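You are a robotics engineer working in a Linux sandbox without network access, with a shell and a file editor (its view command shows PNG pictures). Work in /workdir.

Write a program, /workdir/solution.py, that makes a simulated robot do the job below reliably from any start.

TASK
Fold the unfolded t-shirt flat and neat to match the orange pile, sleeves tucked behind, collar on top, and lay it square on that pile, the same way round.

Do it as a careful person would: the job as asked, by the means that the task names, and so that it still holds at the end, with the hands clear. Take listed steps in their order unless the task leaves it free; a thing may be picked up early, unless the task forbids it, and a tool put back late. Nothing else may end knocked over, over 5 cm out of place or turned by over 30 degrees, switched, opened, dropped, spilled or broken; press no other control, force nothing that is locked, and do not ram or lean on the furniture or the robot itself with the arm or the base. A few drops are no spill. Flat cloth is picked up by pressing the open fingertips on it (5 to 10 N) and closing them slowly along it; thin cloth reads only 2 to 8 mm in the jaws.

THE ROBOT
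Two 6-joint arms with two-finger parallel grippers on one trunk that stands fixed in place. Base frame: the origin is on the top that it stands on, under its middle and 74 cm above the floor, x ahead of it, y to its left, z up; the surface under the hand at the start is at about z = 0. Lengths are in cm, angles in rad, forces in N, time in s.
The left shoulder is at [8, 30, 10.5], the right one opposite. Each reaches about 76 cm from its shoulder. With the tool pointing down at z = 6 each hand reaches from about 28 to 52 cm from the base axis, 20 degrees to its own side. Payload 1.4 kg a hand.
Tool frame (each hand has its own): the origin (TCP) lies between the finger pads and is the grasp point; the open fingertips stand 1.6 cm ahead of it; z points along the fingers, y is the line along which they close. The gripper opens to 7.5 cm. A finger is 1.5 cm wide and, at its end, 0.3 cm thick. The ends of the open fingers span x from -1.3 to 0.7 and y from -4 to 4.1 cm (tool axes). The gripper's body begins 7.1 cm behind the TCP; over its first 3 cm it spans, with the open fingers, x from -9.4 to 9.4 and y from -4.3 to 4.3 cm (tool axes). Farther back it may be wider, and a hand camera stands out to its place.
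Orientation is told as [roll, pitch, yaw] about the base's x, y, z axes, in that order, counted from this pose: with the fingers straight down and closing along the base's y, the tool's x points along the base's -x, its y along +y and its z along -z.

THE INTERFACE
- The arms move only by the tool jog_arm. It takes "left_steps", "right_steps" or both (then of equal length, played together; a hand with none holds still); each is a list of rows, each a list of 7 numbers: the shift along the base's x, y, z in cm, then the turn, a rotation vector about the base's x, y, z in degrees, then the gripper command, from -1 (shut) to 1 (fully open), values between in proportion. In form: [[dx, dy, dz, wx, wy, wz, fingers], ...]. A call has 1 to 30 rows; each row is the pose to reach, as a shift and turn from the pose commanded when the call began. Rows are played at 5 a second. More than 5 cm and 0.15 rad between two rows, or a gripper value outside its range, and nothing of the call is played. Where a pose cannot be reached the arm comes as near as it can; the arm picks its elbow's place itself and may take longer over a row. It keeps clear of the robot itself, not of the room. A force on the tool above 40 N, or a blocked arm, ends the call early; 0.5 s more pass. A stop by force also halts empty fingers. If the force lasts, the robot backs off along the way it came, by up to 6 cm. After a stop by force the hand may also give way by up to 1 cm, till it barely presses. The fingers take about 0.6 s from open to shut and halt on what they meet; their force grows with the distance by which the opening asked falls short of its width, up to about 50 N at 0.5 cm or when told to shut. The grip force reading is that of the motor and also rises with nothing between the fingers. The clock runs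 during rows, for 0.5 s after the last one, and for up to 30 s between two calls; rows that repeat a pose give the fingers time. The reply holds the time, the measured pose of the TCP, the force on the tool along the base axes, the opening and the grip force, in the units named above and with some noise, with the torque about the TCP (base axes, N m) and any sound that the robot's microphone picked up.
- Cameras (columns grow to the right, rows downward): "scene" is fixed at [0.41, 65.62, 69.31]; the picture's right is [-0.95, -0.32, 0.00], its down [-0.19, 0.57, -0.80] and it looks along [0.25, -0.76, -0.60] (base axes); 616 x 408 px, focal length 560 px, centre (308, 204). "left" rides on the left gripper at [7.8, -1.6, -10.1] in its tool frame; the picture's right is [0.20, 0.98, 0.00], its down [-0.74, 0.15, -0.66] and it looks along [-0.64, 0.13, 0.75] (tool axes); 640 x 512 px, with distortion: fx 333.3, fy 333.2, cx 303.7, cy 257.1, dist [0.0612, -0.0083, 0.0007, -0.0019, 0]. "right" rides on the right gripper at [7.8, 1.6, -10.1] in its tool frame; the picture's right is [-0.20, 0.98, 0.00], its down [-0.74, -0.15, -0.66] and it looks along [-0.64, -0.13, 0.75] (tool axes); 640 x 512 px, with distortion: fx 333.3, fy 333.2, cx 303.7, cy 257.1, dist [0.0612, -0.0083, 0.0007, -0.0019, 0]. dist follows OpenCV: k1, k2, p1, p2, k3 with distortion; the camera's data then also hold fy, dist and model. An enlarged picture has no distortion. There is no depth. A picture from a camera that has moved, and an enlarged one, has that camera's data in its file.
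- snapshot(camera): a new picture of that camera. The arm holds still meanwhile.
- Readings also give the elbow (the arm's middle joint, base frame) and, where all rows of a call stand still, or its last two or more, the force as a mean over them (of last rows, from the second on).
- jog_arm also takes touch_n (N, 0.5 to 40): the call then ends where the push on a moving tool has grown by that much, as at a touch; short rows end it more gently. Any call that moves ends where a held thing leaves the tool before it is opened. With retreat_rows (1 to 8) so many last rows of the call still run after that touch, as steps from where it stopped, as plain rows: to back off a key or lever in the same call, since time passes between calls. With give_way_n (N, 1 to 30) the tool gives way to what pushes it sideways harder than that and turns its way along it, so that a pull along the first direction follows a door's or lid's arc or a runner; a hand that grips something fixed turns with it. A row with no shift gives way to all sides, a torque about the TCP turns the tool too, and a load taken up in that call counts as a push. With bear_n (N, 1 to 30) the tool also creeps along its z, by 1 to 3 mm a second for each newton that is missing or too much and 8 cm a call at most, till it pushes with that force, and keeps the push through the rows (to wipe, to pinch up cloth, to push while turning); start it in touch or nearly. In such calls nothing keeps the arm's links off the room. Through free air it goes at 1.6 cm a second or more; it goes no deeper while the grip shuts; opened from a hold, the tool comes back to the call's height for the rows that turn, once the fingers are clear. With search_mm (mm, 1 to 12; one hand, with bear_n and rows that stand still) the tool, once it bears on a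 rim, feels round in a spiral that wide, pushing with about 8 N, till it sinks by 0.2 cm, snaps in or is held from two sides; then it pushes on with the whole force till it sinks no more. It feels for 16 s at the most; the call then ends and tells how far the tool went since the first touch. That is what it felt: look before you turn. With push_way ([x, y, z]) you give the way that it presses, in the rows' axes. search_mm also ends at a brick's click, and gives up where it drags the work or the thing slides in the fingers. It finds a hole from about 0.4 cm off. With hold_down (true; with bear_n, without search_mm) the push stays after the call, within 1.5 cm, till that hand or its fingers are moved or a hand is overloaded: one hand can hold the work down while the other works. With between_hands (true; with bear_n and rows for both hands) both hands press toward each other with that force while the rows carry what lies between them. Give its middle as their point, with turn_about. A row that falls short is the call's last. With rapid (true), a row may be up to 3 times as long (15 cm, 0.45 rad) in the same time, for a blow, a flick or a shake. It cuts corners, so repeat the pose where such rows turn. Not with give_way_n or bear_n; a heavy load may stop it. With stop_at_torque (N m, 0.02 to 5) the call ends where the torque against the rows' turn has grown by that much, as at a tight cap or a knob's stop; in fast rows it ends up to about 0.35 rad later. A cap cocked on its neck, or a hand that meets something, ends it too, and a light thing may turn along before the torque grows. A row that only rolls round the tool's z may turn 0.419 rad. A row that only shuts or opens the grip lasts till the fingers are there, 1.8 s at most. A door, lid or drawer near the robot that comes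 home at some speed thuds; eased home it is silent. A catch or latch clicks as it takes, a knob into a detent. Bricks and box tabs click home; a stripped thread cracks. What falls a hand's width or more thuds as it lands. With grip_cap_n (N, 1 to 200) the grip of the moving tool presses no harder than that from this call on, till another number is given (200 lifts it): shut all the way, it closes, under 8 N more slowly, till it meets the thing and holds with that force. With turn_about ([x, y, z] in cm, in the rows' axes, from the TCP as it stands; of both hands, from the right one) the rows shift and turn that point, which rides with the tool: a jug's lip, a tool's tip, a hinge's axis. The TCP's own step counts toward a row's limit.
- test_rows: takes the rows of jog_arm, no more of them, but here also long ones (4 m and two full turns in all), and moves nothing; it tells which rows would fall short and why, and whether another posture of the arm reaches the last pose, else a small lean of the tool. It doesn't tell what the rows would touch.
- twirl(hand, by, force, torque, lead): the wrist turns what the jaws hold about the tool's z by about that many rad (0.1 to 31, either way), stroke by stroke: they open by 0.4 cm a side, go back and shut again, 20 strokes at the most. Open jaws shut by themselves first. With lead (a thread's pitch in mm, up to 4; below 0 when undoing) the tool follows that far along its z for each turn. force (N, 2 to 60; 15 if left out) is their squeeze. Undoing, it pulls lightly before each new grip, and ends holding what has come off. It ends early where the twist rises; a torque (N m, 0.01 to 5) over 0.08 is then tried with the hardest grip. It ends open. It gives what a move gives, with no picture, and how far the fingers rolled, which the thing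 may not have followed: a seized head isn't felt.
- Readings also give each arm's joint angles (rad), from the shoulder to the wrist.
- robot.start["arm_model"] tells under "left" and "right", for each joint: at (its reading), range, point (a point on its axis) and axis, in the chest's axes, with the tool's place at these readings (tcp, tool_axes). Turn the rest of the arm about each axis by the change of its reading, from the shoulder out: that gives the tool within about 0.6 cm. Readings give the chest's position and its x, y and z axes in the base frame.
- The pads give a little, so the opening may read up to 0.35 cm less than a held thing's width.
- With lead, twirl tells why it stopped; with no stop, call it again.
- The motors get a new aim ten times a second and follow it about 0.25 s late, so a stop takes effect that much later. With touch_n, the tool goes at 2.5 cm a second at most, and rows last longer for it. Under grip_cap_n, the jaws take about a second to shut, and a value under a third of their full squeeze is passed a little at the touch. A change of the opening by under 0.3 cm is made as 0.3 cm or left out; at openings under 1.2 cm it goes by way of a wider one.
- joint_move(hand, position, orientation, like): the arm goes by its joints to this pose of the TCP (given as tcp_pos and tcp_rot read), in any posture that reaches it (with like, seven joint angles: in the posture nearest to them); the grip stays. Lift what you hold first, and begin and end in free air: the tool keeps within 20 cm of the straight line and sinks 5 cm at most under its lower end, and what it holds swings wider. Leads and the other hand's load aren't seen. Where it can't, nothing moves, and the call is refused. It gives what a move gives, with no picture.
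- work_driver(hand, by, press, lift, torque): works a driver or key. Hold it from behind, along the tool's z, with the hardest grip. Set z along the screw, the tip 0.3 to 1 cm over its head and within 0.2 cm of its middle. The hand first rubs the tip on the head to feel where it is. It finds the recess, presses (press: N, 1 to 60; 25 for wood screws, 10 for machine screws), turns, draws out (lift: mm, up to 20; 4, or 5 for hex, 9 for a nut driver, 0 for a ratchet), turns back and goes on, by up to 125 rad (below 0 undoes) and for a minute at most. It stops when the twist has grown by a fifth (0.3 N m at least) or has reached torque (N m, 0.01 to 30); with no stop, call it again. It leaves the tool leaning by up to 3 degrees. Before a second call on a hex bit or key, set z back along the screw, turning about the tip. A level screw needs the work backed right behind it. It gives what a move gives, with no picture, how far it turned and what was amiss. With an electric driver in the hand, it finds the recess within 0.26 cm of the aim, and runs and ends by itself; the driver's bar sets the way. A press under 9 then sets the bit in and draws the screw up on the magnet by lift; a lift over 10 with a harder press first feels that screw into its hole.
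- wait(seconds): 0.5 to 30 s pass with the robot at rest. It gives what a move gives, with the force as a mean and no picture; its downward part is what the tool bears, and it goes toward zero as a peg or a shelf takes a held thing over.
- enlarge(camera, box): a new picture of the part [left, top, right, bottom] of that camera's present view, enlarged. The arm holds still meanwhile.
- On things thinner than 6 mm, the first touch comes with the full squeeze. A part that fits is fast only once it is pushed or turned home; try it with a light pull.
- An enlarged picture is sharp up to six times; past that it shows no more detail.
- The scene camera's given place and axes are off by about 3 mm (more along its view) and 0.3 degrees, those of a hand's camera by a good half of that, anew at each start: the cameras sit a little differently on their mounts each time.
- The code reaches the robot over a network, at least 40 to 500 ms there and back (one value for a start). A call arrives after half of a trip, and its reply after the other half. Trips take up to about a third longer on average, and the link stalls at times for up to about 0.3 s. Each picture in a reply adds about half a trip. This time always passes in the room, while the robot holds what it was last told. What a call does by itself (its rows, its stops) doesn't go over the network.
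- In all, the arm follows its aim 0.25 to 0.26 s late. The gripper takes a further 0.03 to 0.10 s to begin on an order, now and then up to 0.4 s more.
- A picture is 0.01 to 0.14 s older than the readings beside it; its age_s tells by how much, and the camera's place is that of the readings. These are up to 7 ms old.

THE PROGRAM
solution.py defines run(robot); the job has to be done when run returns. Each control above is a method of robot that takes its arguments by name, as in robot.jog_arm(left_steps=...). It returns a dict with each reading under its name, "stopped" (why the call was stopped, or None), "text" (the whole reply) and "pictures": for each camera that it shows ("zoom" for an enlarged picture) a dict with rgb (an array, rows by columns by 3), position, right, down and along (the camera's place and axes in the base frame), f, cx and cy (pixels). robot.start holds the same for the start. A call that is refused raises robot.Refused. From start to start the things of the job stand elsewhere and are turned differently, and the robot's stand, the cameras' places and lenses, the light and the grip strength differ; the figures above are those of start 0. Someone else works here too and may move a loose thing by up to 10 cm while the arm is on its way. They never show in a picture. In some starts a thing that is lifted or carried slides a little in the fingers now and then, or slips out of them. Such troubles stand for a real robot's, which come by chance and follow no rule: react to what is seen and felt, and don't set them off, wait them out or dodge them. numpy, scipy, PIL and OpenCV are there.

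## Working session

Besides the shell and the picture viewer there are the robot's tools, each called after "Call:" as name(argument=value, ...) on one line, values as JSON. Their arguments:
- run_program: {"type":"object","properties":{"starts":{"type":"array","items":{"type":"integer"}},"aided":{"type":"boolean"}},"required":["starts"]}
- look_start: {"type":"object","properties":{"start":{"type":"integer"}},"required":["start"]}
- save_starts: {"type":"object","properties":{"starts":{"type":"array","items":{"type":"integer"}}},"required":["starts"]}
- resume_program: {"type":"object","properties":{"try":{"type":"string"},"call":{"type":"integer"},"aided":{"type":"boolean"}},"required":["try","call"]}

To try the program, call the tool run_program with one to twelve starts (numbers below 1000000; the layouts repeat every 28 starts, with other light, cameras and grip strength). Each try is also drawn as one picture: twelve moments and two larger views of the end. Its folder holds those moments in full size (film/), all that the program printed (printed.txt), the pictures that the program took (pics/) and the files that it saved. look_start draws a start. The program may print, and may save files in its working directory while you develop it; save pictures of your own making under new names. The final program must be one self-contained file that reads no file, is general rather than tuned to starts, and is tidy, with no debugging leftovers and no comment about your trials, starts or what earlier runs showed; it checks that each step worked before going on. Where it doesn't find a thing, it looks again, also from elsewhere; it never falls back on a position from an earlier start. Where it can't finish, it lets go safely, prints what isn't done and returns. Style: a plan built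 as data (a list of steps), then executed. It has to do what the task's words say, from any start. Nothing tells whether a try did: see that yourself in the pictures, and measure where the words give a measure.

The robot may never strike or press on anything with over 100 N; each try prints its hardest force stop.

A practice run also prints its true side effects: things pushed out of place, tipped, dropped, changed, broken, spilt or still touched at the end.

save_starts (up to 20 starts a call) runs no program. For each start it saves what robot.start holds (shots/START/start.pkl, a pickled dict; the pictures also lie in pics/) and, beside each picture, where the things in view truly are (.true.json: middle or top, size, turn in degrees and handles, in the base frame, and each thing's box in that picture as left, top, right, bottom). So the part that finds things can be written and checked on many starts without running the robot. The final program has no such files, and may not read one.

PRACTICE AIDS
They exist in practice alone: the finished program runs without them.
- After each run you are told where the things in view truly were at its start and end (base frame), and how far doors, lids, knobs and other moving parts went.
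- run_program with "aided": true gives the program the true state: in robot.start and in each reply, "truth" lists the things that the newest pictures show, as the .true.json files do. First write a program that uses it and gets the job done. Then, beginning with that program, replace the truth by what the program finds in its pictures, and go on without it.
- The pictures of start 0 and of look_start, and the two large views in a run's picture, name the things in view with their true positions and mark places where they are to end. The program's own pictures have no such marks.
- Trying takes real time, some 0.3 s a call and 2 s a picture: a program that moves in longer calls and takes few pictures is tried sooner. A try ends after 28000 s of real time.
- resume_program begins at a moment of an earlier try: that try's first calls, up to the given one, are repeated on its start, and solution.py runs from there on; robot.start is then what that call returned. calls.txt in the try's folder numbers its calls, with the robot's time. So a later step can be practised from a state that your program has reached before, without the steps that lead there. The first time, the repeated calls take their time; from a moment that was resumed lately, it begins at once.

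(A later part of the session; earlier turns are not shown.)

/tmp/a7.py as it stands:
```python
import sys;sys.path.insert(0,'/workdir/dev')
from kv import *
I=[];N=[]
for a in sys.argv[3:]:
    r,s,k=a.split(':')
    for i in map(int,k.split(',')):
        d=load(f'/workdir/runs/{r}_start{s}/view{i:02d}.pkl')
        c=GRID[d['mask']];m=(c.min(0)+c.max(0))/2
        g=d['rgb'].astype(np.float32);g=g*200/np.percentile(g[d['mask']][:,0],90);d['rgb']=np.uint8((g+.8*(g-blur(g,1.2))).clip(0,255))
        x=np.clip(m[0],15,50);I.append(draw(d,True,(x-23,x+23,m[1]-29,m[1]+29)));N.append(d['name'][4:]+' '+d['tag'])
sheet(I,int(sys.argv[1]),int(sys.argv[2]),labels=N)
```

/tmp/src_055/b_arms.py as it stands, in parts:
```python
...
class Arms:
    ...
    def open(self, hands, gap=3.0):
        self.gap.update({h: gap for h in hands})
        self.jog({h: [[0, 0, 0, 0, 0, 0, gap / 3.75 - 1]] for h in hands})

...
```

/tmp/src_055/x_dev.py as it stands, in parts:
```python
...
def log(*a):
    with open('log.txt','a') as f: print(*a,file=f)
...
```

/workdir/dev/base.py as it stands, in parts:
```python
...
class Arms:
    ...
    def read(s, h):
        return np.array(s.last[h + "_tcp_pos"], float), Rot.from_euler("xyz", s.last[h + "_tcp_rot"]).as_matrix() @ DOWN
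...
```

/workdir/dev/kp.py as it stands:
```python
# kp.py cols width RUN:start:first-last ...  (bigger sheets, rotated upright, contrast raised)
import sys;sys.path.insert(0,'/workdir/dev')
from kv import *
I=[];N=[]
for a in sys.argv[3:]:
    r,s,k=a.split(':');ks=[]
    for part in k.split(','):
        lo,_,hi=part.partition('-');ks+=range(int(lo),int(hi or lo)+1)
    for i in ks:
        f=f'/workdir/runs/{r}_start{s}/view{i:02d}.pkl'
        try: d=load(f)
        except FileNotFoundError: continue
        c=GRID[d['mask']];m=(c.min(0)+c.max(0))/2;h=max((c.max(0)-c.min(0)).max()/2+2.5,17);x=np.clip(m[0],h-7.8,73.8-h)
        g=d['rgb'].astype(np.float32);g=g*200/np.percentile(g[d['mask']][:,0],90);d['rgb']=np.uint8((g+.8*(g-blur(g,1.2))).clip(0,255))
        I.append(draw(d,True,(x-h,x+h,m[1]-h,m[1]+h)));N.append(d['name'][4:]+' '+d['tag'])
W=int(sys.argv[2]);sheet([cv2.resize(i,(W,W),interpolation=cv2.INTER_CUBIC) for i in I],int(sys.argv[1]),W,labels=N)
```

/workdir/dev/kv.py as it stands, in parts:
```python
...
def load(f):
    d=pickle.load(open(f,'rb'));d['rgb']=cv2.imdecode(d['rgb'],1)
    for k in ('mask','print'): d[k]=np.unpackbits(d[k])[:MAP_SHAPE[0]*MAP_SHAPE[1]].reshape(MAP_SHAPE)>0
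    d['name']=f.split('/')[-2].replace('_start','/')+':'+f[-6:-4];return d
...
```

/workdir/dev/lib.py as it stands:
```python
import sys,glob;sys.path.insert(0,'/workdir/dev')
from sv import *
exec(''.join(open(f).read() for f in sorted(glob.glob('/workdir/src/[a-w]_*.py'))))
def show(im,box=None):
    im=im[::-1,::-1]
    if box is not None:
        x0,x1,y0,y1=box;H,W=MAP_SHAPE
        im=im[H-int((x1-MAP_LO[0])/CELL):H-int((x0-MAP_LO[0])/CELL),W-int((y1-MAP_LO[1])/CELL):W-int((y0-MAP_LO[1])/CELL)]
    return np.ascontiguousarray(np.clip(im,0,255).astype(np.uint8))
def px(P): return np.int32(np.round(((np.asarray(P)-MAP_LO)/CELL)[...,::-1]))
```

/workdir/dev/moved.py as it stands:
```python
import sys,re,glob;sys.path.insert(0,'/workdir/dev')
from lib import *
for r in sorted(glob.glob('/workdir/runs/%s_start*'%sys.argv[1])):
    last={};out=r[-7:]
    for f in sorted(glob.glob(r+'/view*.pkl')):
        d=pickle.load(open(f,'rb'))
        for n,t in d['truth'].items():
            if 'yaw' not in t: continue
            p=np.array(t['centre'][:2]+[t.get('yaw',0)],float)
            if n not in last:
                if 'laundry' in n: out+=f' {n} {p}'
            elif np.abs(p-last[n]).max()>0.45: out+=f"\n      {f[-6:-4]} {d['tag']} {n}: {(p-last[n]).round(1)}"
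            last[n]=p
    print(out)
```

View /tmp/m.png

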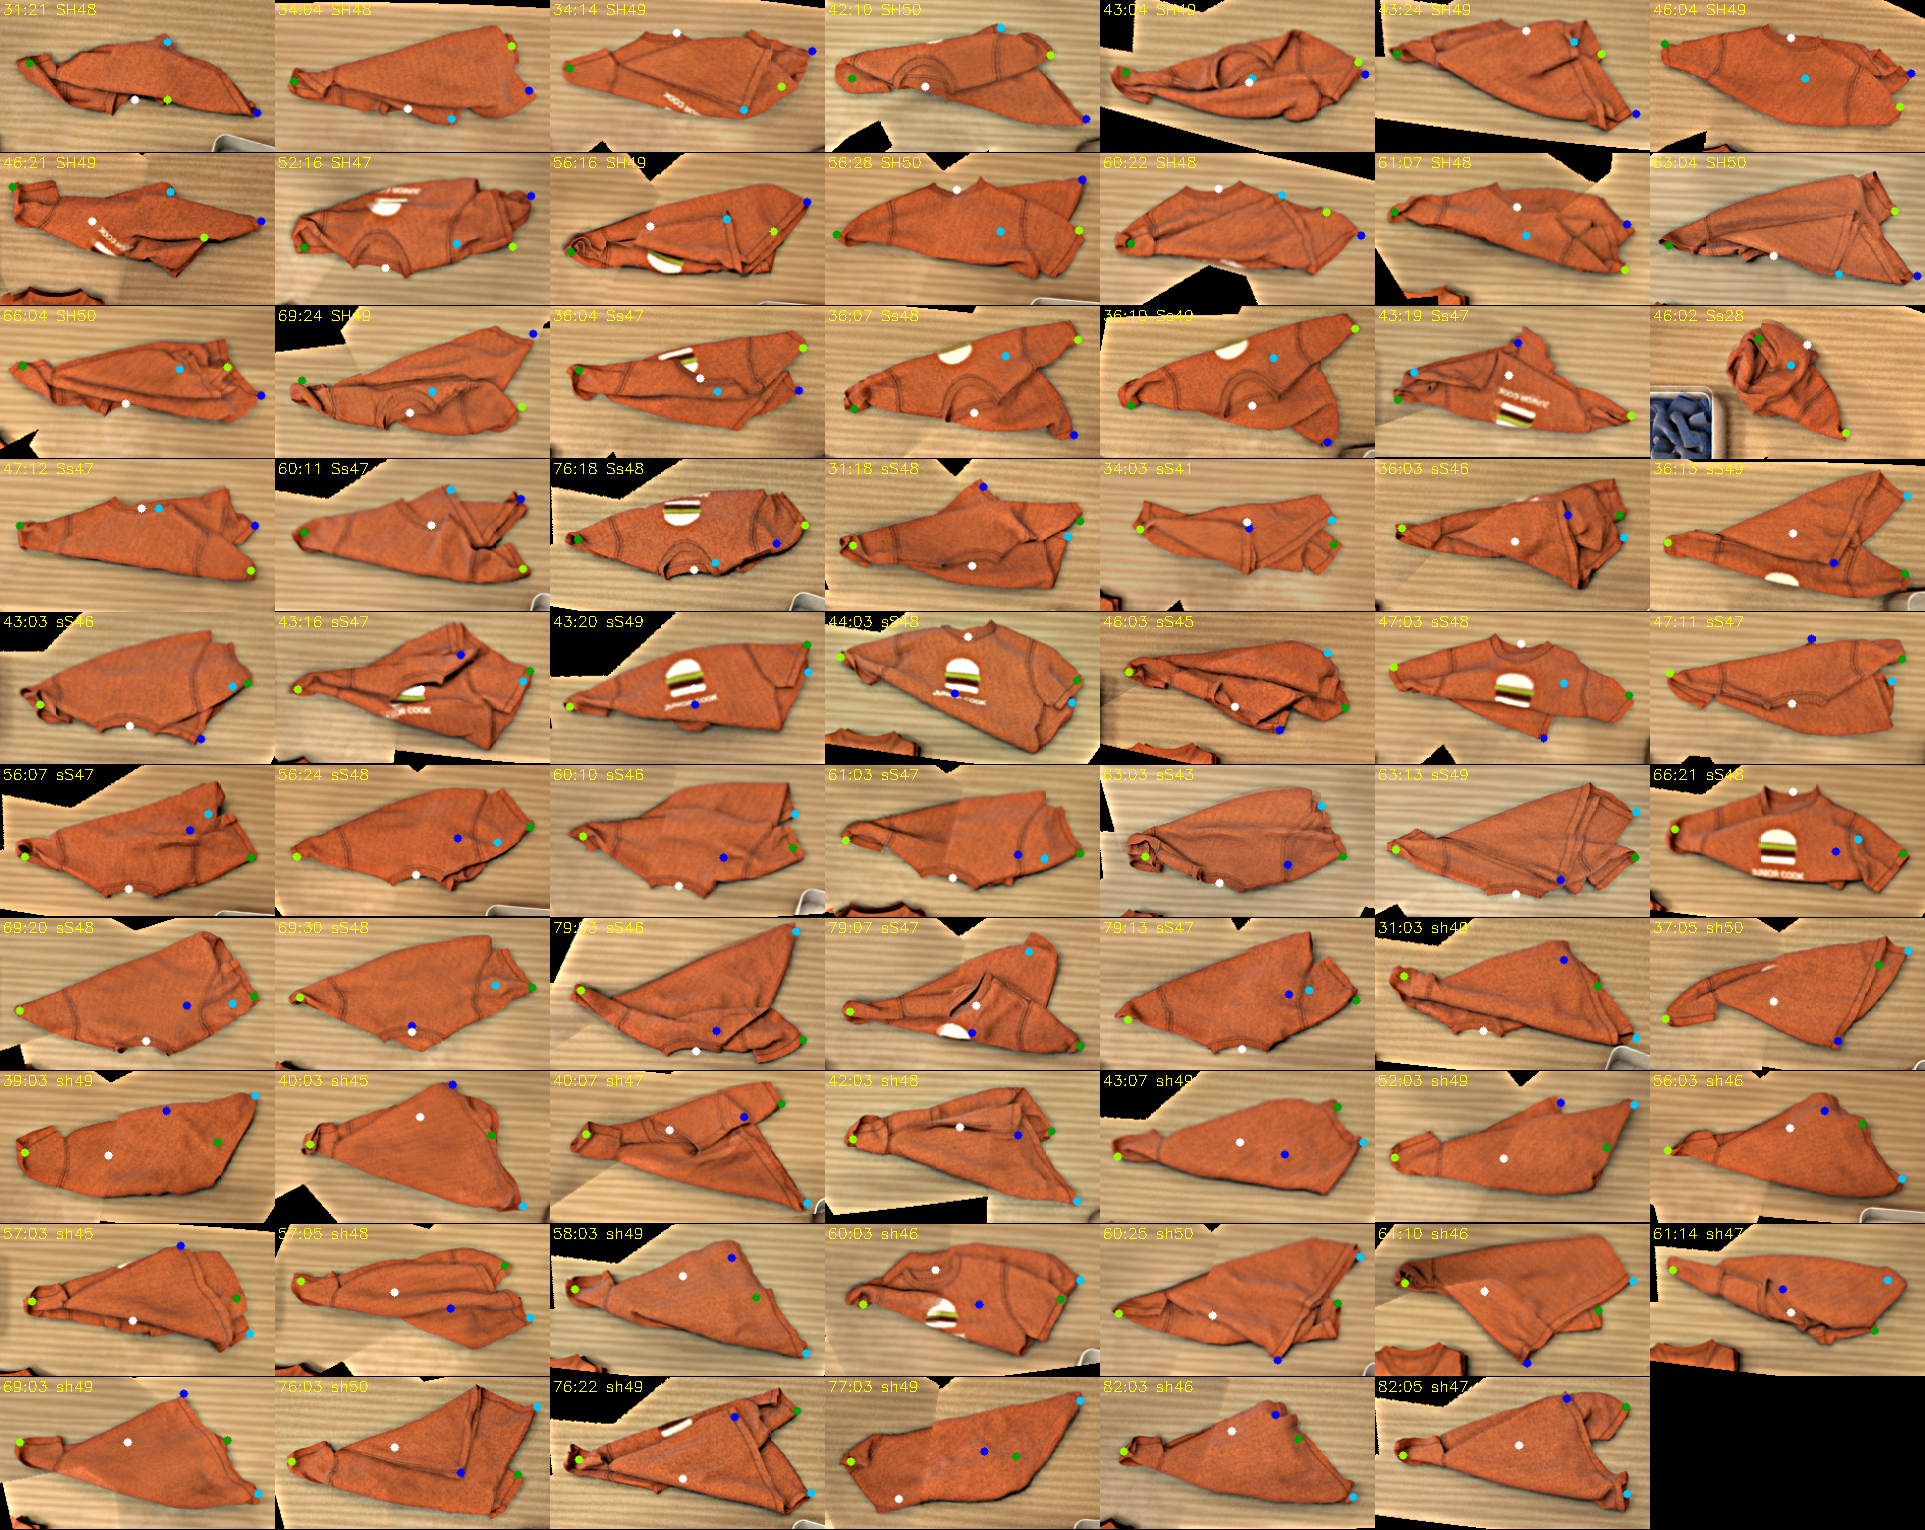

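```bash
cd /workdir && python dev/moved.py 055 | grep -E "^start|tub:"; awk '/KEEP 17 /,/KEEP 19 /' runs/055_start60/log.txt | cut -c1-170 | grep -v align; python /tmp/a7.py 6 320 055:66:25,26,27,28 055:77:4,5,6,7 055:69:4,5,6,7,8 055:79:17,18 055:76:4,5 055:60:26,27 055:57:7 055:58:5 055:61:16 055:63:15 055:82:7
```

```text
start56 laundry tub [ 20.7   0.  -95. ]
start57 laundry tub [  21.6  -11.1 -102. ]
start58 laundry tub [ 21.7 -25.  -96. ]
start60 laundry tub [  21.4   -3.5 -104. ]
      19 spread laundry tub: [-1.4 -2.5 -2. ]
start61 laundry tub [ 21.8 -21.4 -89. ]
start63 laundry tub [ 23.6 -17.1 -96. ]
start66 laundry tub [ 19.2  -2.2 -75. ]
start69 laundry tub [ 21.3 -26.9 -88. ]
start76 laundry tub [  19.8   -4.3 -107. ]
start77 laundry tub [ 20.4  -6.2 -94. ]
start79 laundry tub [ 21.2  -0.9 -77. ]
      18 lay_flat laundry tub: [-0.9  0.   4. ]
start82 laundry tub [ 22.5 -18.1 -87. ]
   KEEP 17 draw_out {'own_corners': [[30.0, 47.0, 2.5], [56.1, 46.0, 0.2], [31.5, 51.4, 1.3], [23.5, 13.5, 0.1]], 'neck': [21.3, 33.5, 0.2], 'lies_open': 0.51, 'top_z': 3
   fit [19.8 34.1] -9 [0.97 1.  ] [0.97 0.87] [0.4  0.19] [0.42 0.  ] [0. 0.] up True open False 765
t=682.6 real 2/3.6 l tip [55.4 43.4  8.5] err [-0.2 -0.   0.3] q [0.22 0.96 0.54 1.42 0.28 1.01] F [-2.5, 0.0, -0.6] gap 4.01 0.0
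t=684.3 real 4/1.7 l tip [55.6 43.5  1.1] err [ 0.1  0.  -0.1] q [0.23 1.1  0.55 1.36 0.26 0.98] F [-11.4, -2.6, -1.7] gap 4.01 0.2
t=700.9 real 75/16.6 l tip [55.3 43.5  0.6] err [-0.3  0.1 -0.5] q [0.22 1.07 0.62 1.32 0.27 0.98] F [-3.3, -0.4, 7.6] gap 0.41 14.5
t=706.7 real 29/5.8 l tip [45.4 -4.  53.1] err [ 0.4 -0.  -1. ] q [-0.79  0.31  0.69  0.74  0.49  2.01] F [2.1, -1.0, 1.2] gap 0.34 10.4
t=712.0 real 28/5.3 l tip [45.  52.   2.9] err [-0.  -0.   0.5] q [ 0.36  0.33  2.54 -0.78  0.56  1.59] F [-3.4, -1.9, 2.6] gap 0.34 10.1
t=713.0 real 6/1.0 l tip [45.1 52.   3.3] err [0.1 0.  0.3] q [ 0.35  0.33  2.54 -0.8   0.57  1.59] F [0.7, -0.4, 2.0] gap 4.48 0.0
t=714.2 real 6/1.2 l tip [45.  52.  11.8] err [-0.1  0.  -0.5] q [ 0.35  0.04  2.46 -0.48  0.58  1.57] F [-0.2, 0.5, -3.2] gap 4.48 0.1
t=718.4 real 7/4.2 l tip [26.9 15.2 44.8] err [0.1 0.1 0.2] q [-0.19 -0.32  1.08  1.44 -0.38  1.38] F [0.3, 0.2, 0.2] gap 1.28 0.0
t=722.3 real 3/3.9 l tip [42.7 50.8 36.8] err [-0.1 -0.1 -0.1] q [ 0.75  0.16  0.97  1.3  -0.41  1.7 ] F [-0.8, -0.7, 1.5] gap 1.28 0.0
   KEEP 18 draw_out {'own_corners': [[50.2, 37.0, 0.2], [43.2, 54.1, 0.8], [55.6, 24.7, 0.9], [34.8, 8.8, 0.1]], 'neck': [47.0, 16.4, 0.2], 'lies_open': 0.45, 'top_z': 4.
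   fit [54.9 37.8] -150 [0.97 0.98] [0.94 0.28] [0.04 0.  ] [0.16 0.  ] [0. 0.] up False open False 653
STEP spread () 722.3
t=727.0 real 3/4.7 l tip [44.3 53.1  8.4] err [ 0.  -0.1  0.1] q [ 0.52  0.87  0.67  1.51 -0.05 -0.17] F [-7.3, -4.0, -2.9] gap 3.98 0.1
t=730.1 real 2/3.1 r tip [37.2 11.6  8.2] err [2.3 2.2 0.2] q [ 0.78  0.97  0.56  1.35  0.28 -1.25] F [-10.0, -8.1, -6.1] gap 4.01 0.0
t=731.7 real 4/1.6 l tip [44.3 53.3  1.4] err [-0.   0.1  0.2] q [ 0.52  0.94  0.83  1.36 -0.04 -0.18] F [-0.4, 0.0, 1.3] gap 3.98 0.2
t=731.7 real 4/1.6 r tip [34.7  9.9  0.8] err [-0.1  0.5 -0.3] q [ 0.8   1.08  0.65  1.37  0.25 -1.22] F [-12.0, -10.7, 0.4] gap 4.04 2.7
t=739.7 real 42/8.0 l tip [44.2 52.8  0.7] err [-0.1 -0.4 -0.7] q [ 0.51  0.93  0.88  1.32 -0.05 -0.17] F [3.6, 1.2, 10.7] gap 0.43 60.1
t=739.7 real 42/8.0 r tip [33.6  9.9  0.7] err [-1.   0.  -0.2] q [ 0.8   1.08  0.68  1.38  0.3  -1.22] F [-3.6, -4.1, 10.7] gap 0.42 20.5
t=743.8 real 26/4.1 l tip [37.6 51.6 21. ] err [  9.3   2.6 -10.3] q [ 0.56  0.36  1.    1.47 -0.05 -0.23] F [4.4, 3.0, 4.5] gap 0.43 60.0
t=743.8 real 26/4.1 r tip [28.8  6.3 18.6] err [  8.6   2.  -13.7] q [ 0.86  0.56  0.83  1.45  0.26 -0.92] F [-2.4, -1.1, -6.4] gap 0.4 20.2
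   >> ['right hand out of reach, approached as far as the arm can: row 15 (row 15: joint 4 at its end (1 is at the shoulder); short by 2.1 cm and 0.087 rad)']
t=745.5 real 7/1.7 l tip [36.5 49.5 24.4] err [-21.2   4.6  21.8] q [ 0.52  0.25  1.02  1.48 -0.03 -0.24] F [4.7, 3.5, 4.3] gap 0.43 60.3
t=745.5 real 7/1.7 r tip [28.5  5.2 21.1] err [-22.    5.1  18.5] q [ 0.83  0.48  0.86  1.45  0.3  -0.93] F [-1.9, 0.7, -2.9] gap 0.4 19.6
   >> ['right hand out of reach, approached as far as the arm can: row 2 (row 2: joint 4 at its end (1 is at the shoulder); short by 2.8 cm and 0.087 rad)']
t=746.5 real 8/1.0 l tip [36.5 49.7 24.6] err [0.1 0.2 0.1] q [ 0.52  0.24  1.03  1.48 -0.02 -0.24] F [-0.9, -0.9, -1.7] gap 4.03 0.1
t=746.5 real 8/1.0 r tip [28.5  5.3 21.2] err [-0.   0.   0.1] q [ 0.83  0.48  0.86  1.45  0.31 -0.93] F [-1.7, 0.0, -4.6] gap 4.0 0.1
t=747.6 real 4/1.1 l tip [36.7 49.8 30.6] err [ 0.2  0.1 -2.8] q [ 0.52  0.19  0.89  1.48 -0.03 -0.26] F [-4.0, -2.4, -5.3] gap 4.03 0.1
t=747.6 real 4/1.1 r tip [28.3  5.1 25.2] err [ 0.1  0.1 -5.2] q [ 0.83  0.42  0.81  1.46  0.3  -0.97] F [-5.5, -4.0, -7.1] gap 4.0 0.0
   >> ['right hand out of reach, approached as far as the arm can: row 2 (row 2: joint 4 at its end (1 is at the shoulder); short by 2.3 cm and 0.052 rad)']
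t=750.3 real 2/2.7 r tip [ 30.9 -37.1  21.4] err [-1.  -1.  -0.6] q [-0.2  -0.06  1.42  1.49 -0.04  0.18] F [3.0, 0.6, 3.4] gap 4.0 0.1
t=755.8 real 4/5.5 l tip [32.2 32.6 27.8] err [-0.  -0.1  0. ] q [ 0.67 -0.36  1.82  1.44 -0.78  1.98] F [1.6, -0.1, 1.0] gap 1.33 0.0
t=760.8 real 4/5.0 l tip [27.4 32.7 24.5] err [-0.  -0.   0.1] q [ 0.23 -0.33  1.59  1.46 -0.17  0.08] F [-0.6, 0.4, -2.9] gap 1.33 0.1
t=765.0 real 3/4.2 l tip [32.9 36.9 35.7] err [-0.1 -0.1 -0.1] q [-0.17 -0.33  1.42  1.44  0.4  -1.7 ] F [-0.5, 0.8, -1.9] gap 1.33 0.1
   KEEP 19 spread {'own_corners': [[33.4, 33.8, 0.2], [35.5, 52.3, 0.6], [42.5, 36.0, 0.7], [25.5, 7.3, 3.5]], 'neck': [34.6, 16.0, 0.2], 'lies_open': 0.29, 'top_z': 4.9}
```

View /tmp/m.png

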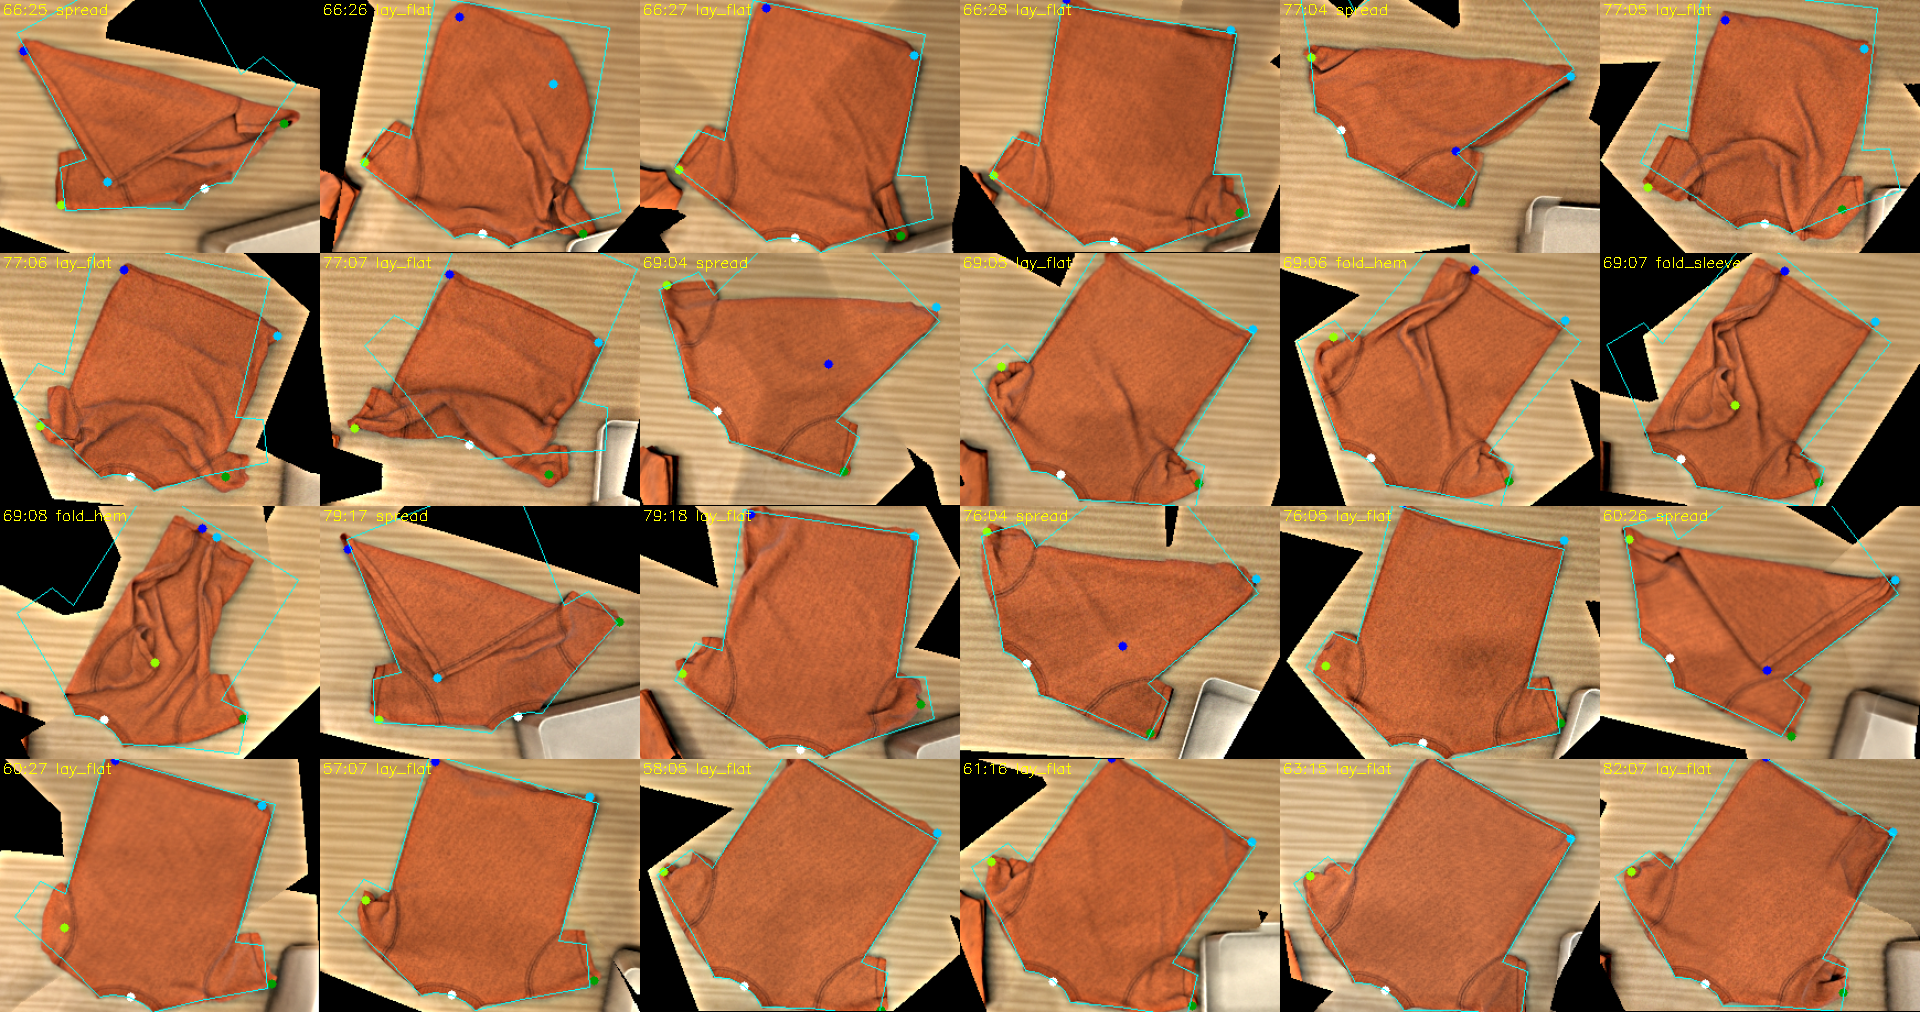

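```bash
cd /workdir && cat > /tmp/a9.py <<'E'
import glob,sys,re
for f in sorted(glob.glob(f'/workdir/runs/{sys.argv[1]}_start*/log.txt')):
    L=open(f).read().split('\n');step=''
    for i,l in enumerate(L):
        if l.startswith('STEP'): step=l.split()[1]
        if l.startswith('   >>') and 'bear' not in l and 'push' not in l:
            m=re.search(r't=(\S+).*tip (\[.*?\]) err (\[.*?\]) q (\[.*?\])',L[i-1])
            print(f[-10:-8],step,*m.groups(),l[6:210].replace('out of reach, approached as far as the arm can','OOR').replace('(1 is at the shoulder)',''))
E
python /tmp/a9.py 055 | cut -c1-260; python /tmp/a9.py 053 | wc -l; python - <<'E'
import pickle
d=pickle.load(open('/workdir/shots/0/start.pkl','rb'))
for j in d['arm_model']['right']['joints'] if 'joints' in d['arm_model']['right'] else d['arm_model']['right']: print(j)
E
```

```text
60 spread 743.8 [28.8  6.3 18.6] [  8.6   2.  -13.7] [ 0.86  0.56  0.83  1.45  0.26 -0.92] ['right hand OOR: row 15 (row 15: joint 4 at its end ; short by 2.1 cm and 0.087 rad)']
60 spread 745.5 [28.5  5.2 21.1] [-22.    5.1  18.5] [ 0.83  0.48  0.86  1.45  0.3  -0.93] ['right hand OOR: row 2 (row 2: joint 4 at its end ; short by 2.8 cm and 0.087 rad)']
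60 spread 747.6 [28.3  5.1 25.2] [ 0.1  0.1 -5.2] [ 0.83  0.42  0.81  1.46  0.3  -0.97] ['right hand OOR: row 2 (row 2: joint 4 at its end ; short by 2.3 cm and 0.052 rad)']
69 draw_out 453.3 [57.  12.6  9.7] [ 17.5  22.1 -44.2] [-0.4   0.87  0.64  1.22  0.38  1.18] ['stopped in row 3 (left hand): the held thing left the tool; the commanded pose is now the measured one']
5
at
range
point
axis
slides
tcp
tool_axes
```

```bash
cd /workdir && python /tmp/a9.py 053 | cut -c1-260; python - <<'E'
import pickle
d=pickle.load(open('/workdir/shots/0/start.pkl','rb'))
print(d['arm_model']['right']['range'],d['arm_model']['left']['range'])
E
awk '/^STEP lay_flat/{c++} c==1' runs/055_start77/log.txt | grep -v align | head -24 | cut -c1-160; echo;  awk '/^STEP lay_flat/{c++} c==1' runs/055_start69/log.txt | grep -v align | head -18 | cut -c1-160;  awk '/^STEP draw_out/{c++} c==2' runs/055_start69/log.txt | grep -v align | head -18 | cut -c1-160
```

```text
31 fold_in_half 375.4 [32.7 10.8  7.6] [-0.   3.1  6.3] [ 0.75  0.52  1.53  0.78  0.52 -1.89] ['stopped in row 2 (right hand): the force on the tool passed its limit at 52 N (the readings are from after the stop); the commanded pose is now the measured one']
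31 fold_in_half 381.4 [32.8 11.9  7.9] [0.2 4.1 6.6] [ 0.75  0.53  1.53  0.74  0.56 -1.91] ['stopped in row 3 (right hand): the force on the tool passed its limit at 55 N (the readings are from after the stop); the commanded pose is now the measured one']
37 draw_out 176.3 [43.9 -5.7 49.9] [ -0.8 -50.7  46.9] [-0.88  0.62  0.02  1.19  0.12 -1.79] ['left hand OOR: row 3 (row 3: joint 3 at its end ; short by 3.5 cm and 0.122 rad)']
37 draw_out 186.4 [35.7  8.8 51.9] [ 7.4 -4.   7.8] [-0.26  0.36  0.02  1.55 -0.54  1.25] ['stopped in row 29 (left hand): the arm was blocked; the commanded pose is now the measured one']
37 draw_out 187.7 [35.7  8.8 51.9] [  3.1 -30.2  19.3] [-0.26  0.36  0.02  1.55 -0.54  1.25] ['left hand OOR: row 1 (row 1: joint 3, 4 at its end ; short by 2.8 cm and 0.14 rad)']
[[-2.58309, 3.01942], [-1.53589, 2.05949], [0.0, 0.0], [0.03491, 3.05433], [-1.53589, 1.53589], [0.03491, 3.10669], [-2.05949, 2.05949]] [[-2.58309, 3.01942], [-1.53589, 2.05949], [0.0, 0.0], [0.03491, 3.05433], [-1.53589, 1.53589], [0.03491, 3.10669], [-2.05949, 2.05949]]
STEP lay_flat () 237.0
t=241.6 real 3/4.6 l tip [54.7 45.1  8.5] err [0.2 0.1 0.1] q [0.25 0.69 1.04 1.   0.19 0.36] F [3.9, 0.8, 2.5] gap 3.18 0.1
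t=245.8 real 4/4.2 r tip [34.4 28.7  8.4] err [0.  0.2 0.2] q [ 1.14  1.06  0.49  0.71 -0.08 -0.24] F [-2.8, -8.6, -2.2] gap 3.22 0.1
t=247.4 real 6/1.6 l tip [54.5 45.1  1.3] err [0. 0. 0.] q [0.25 0.77 1.16 0.86 0.19 0.36] F [7.5, 2.3, 1.8] gap 3.18 0.3
t=247.4 real 6/1.6 r tip [34.2 28.4  1.3] err [-0.1 -0.1  0.1] q [ 1.16  1.13  0.59  0.63 -0.14 -0.24] F [-3.1, -6.0, -1.6] gap 3.22 0.1
t=254.8 real 51/7.4 l tip [55.  45.   0.6] err [ 0.6 -0.1 -0.6] q [0.25 0.77 1.2  0.8  0.18 0.37] F [-0.4, -1.3, 9.3] gap 0.52 5.8
t=254.8 real 51/7.4 r tip [35.1 29.6  0.8] err [ 0.9  1.1 -0.4] q [ 1.16  1.11  0.71  0.45 -0.16 -0.24] F [2.3, 3.3, 8.8] gap 0.26 51.3
t=259.8 real 31/5.0 l tip [62.3 34.1 37. ] err [-0.8 -0.1 -0.8] q [ 0.16  0.55  0.57  0.92 -0.1   1.01] F [0.3, 0.3, 2.1] gap 0.18 50.8
t=259.8 real 31/5.0 r tip [55.4  7.6 35.7] err [-0.8 -1.1 -2.2] q [ 0.79  0.59  0.68  0.46 -0.3   0.6 ] F [-2.8, -3.4, -3.4] gap 0.26 51.4
t=264.8 real 26/5.0 l tip [28.8 43.6  2.5] err [ 0.4  0.1 -0. ] q [0.29 0.13 2.06 1.01 0.53 1.09] F [4.7, -0.5, 0.5] gap 0.18 50.4
t=264.8 real 26/5.0 r tip [21.7 18.1  2.7] err [ 0.  -0.1  0.1] q [1.22 0.92 0.79 1.1  0.24 0.25] F [-3.0, -8.7, -1.6] gap 0.26 51.0
t=266.0 real 6/1.2 l tip [28.7 43.6  2.5] err [-0.1 -0.  -0. ] q [0.29 0.13 2.06 1.01 0.54 1.09] F [2.0, -0.3, 0.9] gap 4.0 0.1
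t=266.0 real 6/1.2 r tip [21.6 18.1  2.7] err [-0.1  0.  -0. ] q [1.22 0.93 0.78 1.11 0.24 0.25] F [-2.1, -3.0, -1.4] gap 3.96 0.1
t=267.6 real 3/1.6 l tip [28.6 43.8 11.5] err [-0.   0.2 -0. ] q [0.29 0.04 1.8  1.34 0.55 1.08] F [-2.1, 0.0, -1.9] gap 4.0 0.0
t=267.6 real 3/1.6 r tip [21.5 18.1 11.6] err [-0.1  0.1 -0.1] q [1.22 0.83 0.61 1.25 0.25 0.22] F [-3.8, -9.8, -3.5] gap 3.96 0.1
t=271.1 real 2/3.5 r tip [ 32.2 -36.   22.2] err [ 0.1 -0.   0.2] q [-0.22 -0.03  1.36  1.5   0.1   0.22] F [4.4, -0.2, 3.3] gap 3.96 0.2
t=278.3 real 6/7.2 l tip [36.  25.1 30.2] err [-0.1 -0.1  0.1] q [-0.62 -0.2   1.55  1.46  0.63 -1.96] F [1.3, -1.0, 2.2] gap 1.29 0.1
t=283.8 real 4/5.5 l tip [29.7 28.5 26.9] err [-0.1 -0.  -0. ] q [-0.13 -0.28  1.47  1.45  0.11  0.06] F [0.4, 1.1, 0.0] gap 1.29 0.0
t=288.2 real 3/4.4 l tip [34.  29.1 36.8] err [ 0.   0.1 -0.1] q [ 0.32 -0.35  1.41  1.44 -0.37  1.94] F [0.3, -0.3, -2.6] gap 1.29 0.1
   KEEP 5 lay_flat {'own_corners': [[60.2, 33.2, 0.5], [55.0, 7.9, 0.2], [25.9, 11.9, 0.1], [29.9, 47.2, 0.8]], 'neck': [23.3, 26.0, 0.2], 'lies_open': 0.79, 't
   fit [21.9 26.1] -6 [0.99 1.  ] [0.83 0.21] [0.17 0.07] [0.34 0.57] [0. 0.] up False open False 1180
t=291.4 real 2/3.2 l tip [28.9 39.8  8.4] err [-0.1 -0.1  0.3] q [ 0.49 -0.02  1.96  1.19  0.04  0.96] F [3.4, -0.4, 1.9] gap 3.18 0.1
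t=294.7 real 3/3.3 r tip [24.8 11.3  8.3] err [-0.1  0.1  0.1] q [1.17 0.86 0.67 1.42 0.07 0.28] F [1.5, 3.6, 2.1] gap 3.15 0.0
t=296.1 real 4/1.4 l tip [29.1 39.9  1.3] err [ 0.1 -0.   0.1] q [0.48 0.1  2.13 0.94 0.04 0.95] F [-1.1, -0.8, 1.5] gap 3.18 0.2

STEP lay_flat () 248.0
t=251.8 real 3/3.8 l tip [49.3 42.1  8.2] err [ 0.  -0.1  0.1] q [ 0.32  0.8   0.79  1.38 -0.02  0.45] F [1.3, 0.4, -1.3] gap 3.18 0.1
t=255.6 real 4/3.8 r tip [27.8 22.6  8.3] err [0.1 0.  0. ] q [ 1.2   0.97  0.52  1.1  -0.2  -0.43] F [-1.4, -6.1, -1.0] gap 3.18 0.1
t=257.4 real 5/1.8 l tip [49.  42.1  1.3] err [-0.2 -0.   0.1] q [ 0.33  0.9   0.9   1.27 -0.03  0.43] F [0.7, 0.7, 0.0] gap 3.18 0.0
t=257.4 real 5/1.8 r tip [27.7 22.8  1.1] err [-0.   0.1 -0.1] q [ 1.2   1.1   0.53  1.07 -0.18 -0.45] F [4.4, 10.0, -0.1] gap 3.18 0.0
t=260.8 real 21/3.4 l tip [49.  41.9 -0. ] err [-0.  -0.1 -1.4] q [ 0.33  0.89  0.96  1.22 -0.04  0.43] F [5.1, 1.2, 8.5] gap 0.26 49.9
t=260.8 real 21/3.4 r tip [27.9 22.9  0.3] err [ 0.3  0.1 -0.7] q [ 1.2   1.07  0.63  0.98 -0.19 -0.45] F [-1.9, -6.3, 8.5] gap 0.3 49.7
t=266.7 real 40/5.9 l tip [64.9 21.6 37. ] err [-0.   0.2 -0.8] q [ 0.08  0.61  0.6   0.67 -0.52  1.37] F [-5.4, 0.0, -4.2] gap 0.26 50.4
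t=266.7 real 40/5.9 r tip [50.3 -3.7 36.9] err [-0.2  0.2 -0.9] q [ 0.84  0.57  0.56  0.91 -0.91  0.56] F [2.4, 1.8, 1.7] gap 0.26 50.2
t=271.7 real 28/5.0 l tip [34.2 39.   2.9] err [ 0.1 -0.3  0.4] q [0.34 0.38 1.7  1.15 0.11 0.74] F [4.0, 0.6, -0.2] gap 0.22 49.6
t=271.7 real 28/5.0 r tip [19.4 13.8  2.6] err [-0.  -0.2  0.1] q [ 1.28  0.49  1.54  0.65 -0.08 -0.23] F [0.7, 0.5, 1.6] gap 0.22 50.2
t=272.7 real 5/1.0 l tip [34.2 39.   2.9] err [-0.  0. -0.] q [0.34 0.38 1.7  1.15 0.11 0.75] F [-0.4, -0.3, 0.4] gap 4.03 0.0
t=272.7 real 5/1.0 r tip [19.3 13.7  2.4] err [-0.1 -0.1 -0.3] q [ 1.28  0.49  1.55  0.64 -0.08 -0.23] F [-0.4, 2.6, 0.0] gap 4.03 0.0
t=274.1 real 4/1.4 l tip [34.2 39.2 11.9] err [0.1 0.2 0. ] q [0.33 0.3  1.42 1.45 0.13 0.75] F [-3.5, -1.3, -1.9] gap 4.03 0.0
t=274.1 real 4/1.4 r tip [19.4 13.8 11.7] err [0.1 0.1 0.3] q [ 1.28  0.39  1.34  0.88 -0.08 -0.23] F [-0.7, -5.9, -3.2] gap 4.03 0.1
t=277.4 real 2/3.3 r tip [ 32.2 -36.1  21.6] err [ 0.3 -0.1 -0.3] q [-0.2  -0.03  1.39  1.48  0.01  0.14] F [1.8, 0.4, -0.2] gap 4.03 0.0
t=280.9 real 2/3.5 l tip [28.3 18.4 44.2] err [-0.3  0.2 -0.3] q [-0.16 -0.36  1.01  1.45 -0.25  1.66] F [0.9, 1.6, 1.6] gap 1.33 0.0
t=283.7 real 2/2.8 l tip [28.7 11.2 36.7] err [0.4 0.  0.3] q [-0.36 -0.23  1.19  1.44 -0.36  1.68] F [0.2, 0.5, 0.7] gap 1.33 0.0
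STEP draw_out () 434.9
t=436.7 real 1/1.8 l tip [41.1 22.1 37.1] err [-0.1  0.   0.1] q [-0.04 -0.08  1.07  1.36 -0.16  1.94] F [-2.1, -0.4, -5.2] gap 1.26 0.0
t=439.7 real 2/3.0 l tip [57.5  6.3 24.9] err [ 0.  -0.2  0. ] q [-0.33  0.6   0.72  1.09 -0.13  1.97] F [2.5, -1.3, 2.0] gap 1.26 0.0
   KEEP 11 draw_out {'own_corners': [[55.4, 13.3, 1.4], [54.0, 11.2, 1.0], [48.2, 17.1, 1.2], [44.4, 12.6, 1.4]], 'neck': [56.2, 8.5, 0.9], 'lies_open': 0.27, '
   fit [54.1 23.1] -136 [0.98 0.86] [0.85 0.74] [0. 0.] [0. 0.] [0. 0.] up True open False 381
t=442.9 real 3/3.2 l tip [57.5 12.6  8.1] err [ 0.3  0.1 -0. ] q [-0.41  0.97  0.52  1.27  0.41  1.09] F [-5.0, 1.9, -2.6] gap 3.96 0.0
t=444.2 real 5/1.3 l tip [57.2 12.6  1.2] err [-0.1 -0.1 -0. ] q [-0.39  1.08  0.57  1.22  0.37  1.09] F [-7.6, 2.0, -1.5] gap 3.96 0.0
t=451.4 real 56/7.2 l tip [56.9 12.9  0.3] err [-0.3  0.4 -0.9] q [-0.4   1.03  0.69  1.15  0.38  1.08] F [-5.4, 2.3, 8.1] gap 0.18 13.2
t=453.3 real 18/1.9 l tip [57.  12.6  9.7] err [ 17.5  22.1 -44.2] q [-0.4   0.87  0.64  1.22  0.38  1.18] F [6.0, -3.1, 2.0] gap 0.0 0.0
   >> ['stopped in row 3 (left hand): the held thing left the tool; the commanded pose is now the measured one']
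TROUBLE draw_out Trouble('a move was stopped: stopped in row 3 (left hand): the held thing left the tool; the commanded pose is now the measured one') line ['tr
t=454.3 real 1/1.0 l tip [57.  12.6  9.7] err [0.  0.  0.1] q [-0.4   0.87  0.63  1.23  0.38  1.18] F [5.9, -3.2, 2.3] gap 4.0 0.0
t=455.7 real 1/1.4 l tip [56.9 12.4 18.8] err [-0.1 -0.2  0. ] q [-0.42  0.74  0.55  1.25  0.44  1.16] F [-1.7, 1.4, -1.3] gap 4.0 0.2
t=456.5 real 1/0.8 r tip [ 31.9 -36.1  22.1] err [0. 0. 0.] q [-0.21 -0.04  1.38  1.49  0.02  0.15] F [0.2, 0.1, -0.2] gap 3.96 0.0
t=457.4 real 1/0.9 r tip [ 31.9 -36.1  22. ] err [-0.1 -0.1  0. ] q [-0.22 -0.04  1.38  1.49  0.03  0.16] F [-1.3, 0.6, -0.5] gap 3.96 0.1
STEP take_out () 457.4
t=460.7 real 2/3.3 l tip [41.5 22.9 39.3] err [0.2 0.1 0.2] q [-0.04 -0.04  0.94  1.4  -0.12  1.96] F [1.1, 0.2, 4.0] gap 1.29 0.0
t=464.0 real 2/3.3 l tip [55.4  6.7 28. ] err [-0.1 -0.2 -0.1] q [-0.32  0.54  0.7   1.16 -0.18  1.98] F [-5.3, 1.3, -6.1] gap 1.29 0.0
```

```bash
cd /workdir && python dev/kp.py 6 320 055:57:8,9,10 055:58:6,7,8 055:63:16,17,18 055:76:25,26,27 055:82:8,9,10 055:60:28,29,30; for s in 57 58 63; do awk '/^STEP fold_hem/{on=1} /^STEP fold_sleeve/{on=0} on' runs/055_start$s/log.txt | grep -v -E "align|KEEP|fit|gap 1\.[23]" | cut -c1-130; done
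```

```text
STEP fold_hem (1,) 380.7
t=386.5 real 4/5.8 l tip [59.2 35.6  8.4] err [-0.1  0.3  0.3] q [ 0.09  0.96  0.52  1.25 -0.05 -0.34] F [-7.6, -1.0, -3.0] gap 2.
t=388.3 real 2/1.8 l tip [59.4 35.1  1.3] err [ 0.2 -0.3  0.1] q [ 0.08  1.12  0.49  1.23 -0.06 -0.31] F [-5.2, -0.1, -0.5] gap 2.
t=396.2 real 36/7.9 l tip [59.4 34.9  0.1] err [ 0.1 -0.1 -1.2] q [ 0.08  1.07  0.63  1.13 -0.06 -0.31] F [-5.2, -0.8, 7.4] gap 0.
t=399.0 real 15/2.8 l tip [55.9 25.2  1.2] err [-0.2  0.2 -0.6] q [-0.35  0.93  1.01  0.95  0.72 -0.09] F [-1.1, 0.4, 0.9] gap 0.3
t=400.3 real 7/1.3 l tip [56.  25.5  1.7] err [0.1 0.3 0.4] q [-0.35  0.94  0.99  0.96  0.75 -0.08] F [-2.6, -0.9, 3.0] gap 3.5 0.
t=401.8 real 6/1.5 l tip [55.1 22.3  9.1] err [-0.1 -0.3 -0.5] q [-0.42  0.84  0.86  1.14  0.75 -0.06] F [-7.9, 3.8, -2.1] gap 3.5
   spans [[-17.2, -24.4, -23.2, -16.1, -15.9, -15.7, -15.3], [14.3, 18.9, 19.2, 11.9, 10.2, 9.5, 8.8]]
STEP fold_hem (-1,) 444.8
t=451.0 real 4/6.2 l tip [51.3  7.9  8.4] err [-0.2  0.2  0.2] q [-0.47  0.92  0.58  1.32  0.06  0.06] F [4.6, -1.7, 1.4] gap 3.04
t=452.8 real 2/1.8 l tip [51.7  7.8  1.2] err [ 0.2  0.2 -0.1] q [-0.47  1.07  0.58  1.27  0.06  0.05] F [-8.4, 4.3, 0.0] gap 3.04
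t=460.4 real 40/7.6 l tip [51.8  8.2  0.2] err [ 0.1  0.2 -0.9] q [-0.46  1.05  0.65  1.22  0.07  0.05] F [-1.9, 1.3, 7.8] gap 0.4
t=463.4 real 16/3.0 l tip [54.4 18.6  1.2] err [-0.2 -0.1 -0.6] q [-0.02  1.12  0.64  1.27 -0.68 -0.24] F [9.3, 0.7, 0.4] gap 0.26
t=464.7 real 7/1.3 l tip [54.2 18.   1.6] err [-0.1 -0.5  0.4] q [-0.03  1.12  0.64  1.28 -0.72 -0.22] F [-4.5, -0.5, 2.2] gap 3.4
t=466.2 real 8/1.5 l tip [55.2 21.2  9.2] err [ 0.1  0.2 -0.4] q [ 0.04  1.    0.57  1.35 -0.71 -0.22] F [-10.2, -1.6, -2.0] gap 3
   spans [[-14.1, -19.9, -21.3, -17.0, -10.4, -10.5, -11.6], [7.9, 8.1, 8.0, 7.8, 7.6, 7.2, 6.3]]
STEP fold_hem (1,) 290.1
t=296.1 real 4/6.0 l tip [57.6 23.4  8.1] err [-0.  -0.1 -0.1] q [-0.11  0.95  0.56  1.3  -0.14 -0.43] F [5.5, -0.1, 1.6] gap 2.96
t=297.6 real 4/1.5 l tip [57.7 23.5  1.4] err [0.1 0.  0.2] q [-0.11  1.11  0.52  1.29 -0.13 -0.42] F [-5.3, 0.1, -1.5] gap 2.96 0
t=305.8 real 46/8.2 l tip [57.6 23.3  0.5] err [-0.1 -0.1 -0.9] q [-0.11  1.07  0.62  1.22 -0.14 -0.42] F [3.5, 0.1, 10.9] gap 0.2
t=308.5 real 15/2.7 l tip [52.  14.6  1.2] err [ 0.1  0.1 -0.7] q [-0.56  0.89  1.1   0.96  0.64 -0.12] F [0.5, -0.3, 1.3] gap 0.2
t=309.8 real 7/1.3 l tip [52.4 15.2  1.9] err [0.4 0.6 0.7] q [-0.56  0.88  1.11  0.95  0.69 -0.12] F [4.1, -2.0, 4.6] gap 3.5 0.1
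t=311.2 real 7/1.4 l tip [50.6 12.1  8.9] err [-0.1 -0.6 -0.9] q [-0.62  0.79  0.97  1.15  0.66 -0.09] F [-2.6, 3.5, -2.6] gap 3.5
   spans [[-15.3, -22.5, -23.3, -18.4, -13.3, -12.5, -11.5], [16.8, 22.5, 20.0, 15.0, 13.2, 12.6, 14.0]]
STEP fold_hem (-1,) 371.1
t=377.1 real 4/6.0 l tip [43.  -1.1  8.2] err [-0.   0.2 -0. ] q [-0.69  0.92  0.6   1.4   0.    0.16] F [-8.3, 6.4, -2.7] gap 2.9
t=378.6 real 3/1.5 l tip [42.9 -1.6  1.1] err [ 0.  -0.2 -0. ] q [-0.69  1.1   0.55  1.4  -0.01  0.16] F [-4.1, 3.7, -1.3] gap 2.9
t=384.7 real 33/6.1 l tip [43.  -1.2  0.5] err [ 0.   0.4 -0.6] q [-0.69  1.08  0.6   1.36  0.    0.16] F [3.3, -1.4, 11.6] gap 0.
t=387.6 real 17/2.9 l tip [49.6  9.   1.2] err [-0.1 -0.2 -0.6] q [-0.21  1.15  0.59  1.39 -0.72 -0.22] F [-4.9, 1.1, 0.0] gap 0.2
t=388.9 real 8/1.3 l tip [49.3  8.5  1.9] err [-0.3 -0.6  0.6] q [-0.21  1.16  0.58  1.4  -0.77 -0.21] F [0.0, -0.5, 3.9] gap 3.5 
t=390.4 real 7/1.5 l tip [51.2 11.4  8.9] err [ 0.3  0.4 -1. ] q [-0.15  1.    0.58  1.41 -0.74 -0.19] F [-7.7, 0.4, -1.2] gap 3.5
   spans [[-13.6, -17.5, -18.6, -15.2, -7.9, -7.2, -6.5], [9.4, 9.2, 9.2, 9.2, 10.0, 10.2, 11.5]]
STEP fold_hem (1,) 649.7
t=655.3 real 5/5.6 l tip [59.  24.2  8.6] err [0.4 0.  0.4] q [-0.1   1.02  0.4   1.35 -0.13 -0.32] F [-0.1, -0.9, 1.8] gap 2.99 0
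t=657.3 real 3/2.0 l tip [58.7 24.1  1.2] err [ 0. -0. -0.] q [-0.11  1.07  0.59  1.21 -0.12 -0.32] F [-9.4, 1.3, -2.0] gap 2.99 0
t=669.4 real 57/12.1 l tip [58.7 23.8  0.5] err [-0.  -0.2 -0.8] q [-0.11  1.05  0.66  1.15 -0.13 -0.31] F [-2.4, 1.2, 7.2] gap 0.
t=672.1 real 14/2.7 l tip [53.2 14.9  1.1] err [ 0.   0.1 -0.6] q [-0.55  0.89  1.1   0.91  0.67 -0.08] F [1.1, -0.9, 0.1] gap 0.2
t=673.3 real 6/1.2 l tip [53.4 15.4  1.8] err [0.3 0.5 0.6] q [-0.55  0.89  1.1   0.91  0.71 -0.09] F [1.0, -0.8, 4.5] gap 3.51 0.
t=674.7 real 6/1.4 l tip [51.6 12.3  9.1] err [-0.3 -0.4 -0.6] q [-0.61  0.78  0.98  1.09  0.69 -0.05] F [5.0, -4.3, -0.5] gap 3.5
   spans [[-16.7, -23.5, -22.2, -15.5, -15.2, -14.9, -14.8], [14.2, 18.8, 20.0, 14.4, 10.4, 10.3, 11.7]]
STEP fold_hem (-1,) 720.3
t=725.1 real 3/4.8 l tip [44.6 -1.2  8.3] err [-0.4 -0.2  0.1] q [-0.67  0.93  0.57  1.38 -0.01  0.09] F [9.1, -6.9, 2.8] gap 3.02
t=726.7 real 3/1.6 l tip [45.4 -1.   1.3] err [0.4 0.  0. ] q [-0.66  1.08  0.57  1.33 -0.    0.09] F [-6.8, 5.1, -1.5] gap 3.02 0
t=734.2 real 34/7.5 l tip [45.4 -0.8  0.3] err [ 0.   0.1 -0.9] q [-0.66  1.06  0.65  1.27  0.01  0.08] F [0.6, 0.8, 9.7] gap 0.29
t=737.1 real 15/2.9 l tip [51.3  9.7  1.3] err [-0.  -0.1 -0.5] q [-0.19  1.15  0.6   1.34 -0.75 -0.23] F [-6.5, 0.4, -0.5] gap 0.
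t=738.3 real 6/1.2 l tip [51.1  9.3  1.8] err [-0.1 -0.4  0.5] q [-0.19  1.15  0.58  1.35 -0.78 -0.23] F [1.9, -0.1, 4.5] gap 3.42
t=739.9 real 7/1.6 l tip [52.7 12.2  9.5] err [ 0.   0.3 -0.4] q [-0.12  0.98  0.6   1.36 -0.77 -0.18] F [6.6, -0.3, 0.6] gap 3.45
   spans [[-13.2, -17.9, -19.1, -15.2, -8.4, -7.9, -7.4], [8.4, 8.5, 8.6, 8.8, 9.5, 9.9, 11.1]]
```

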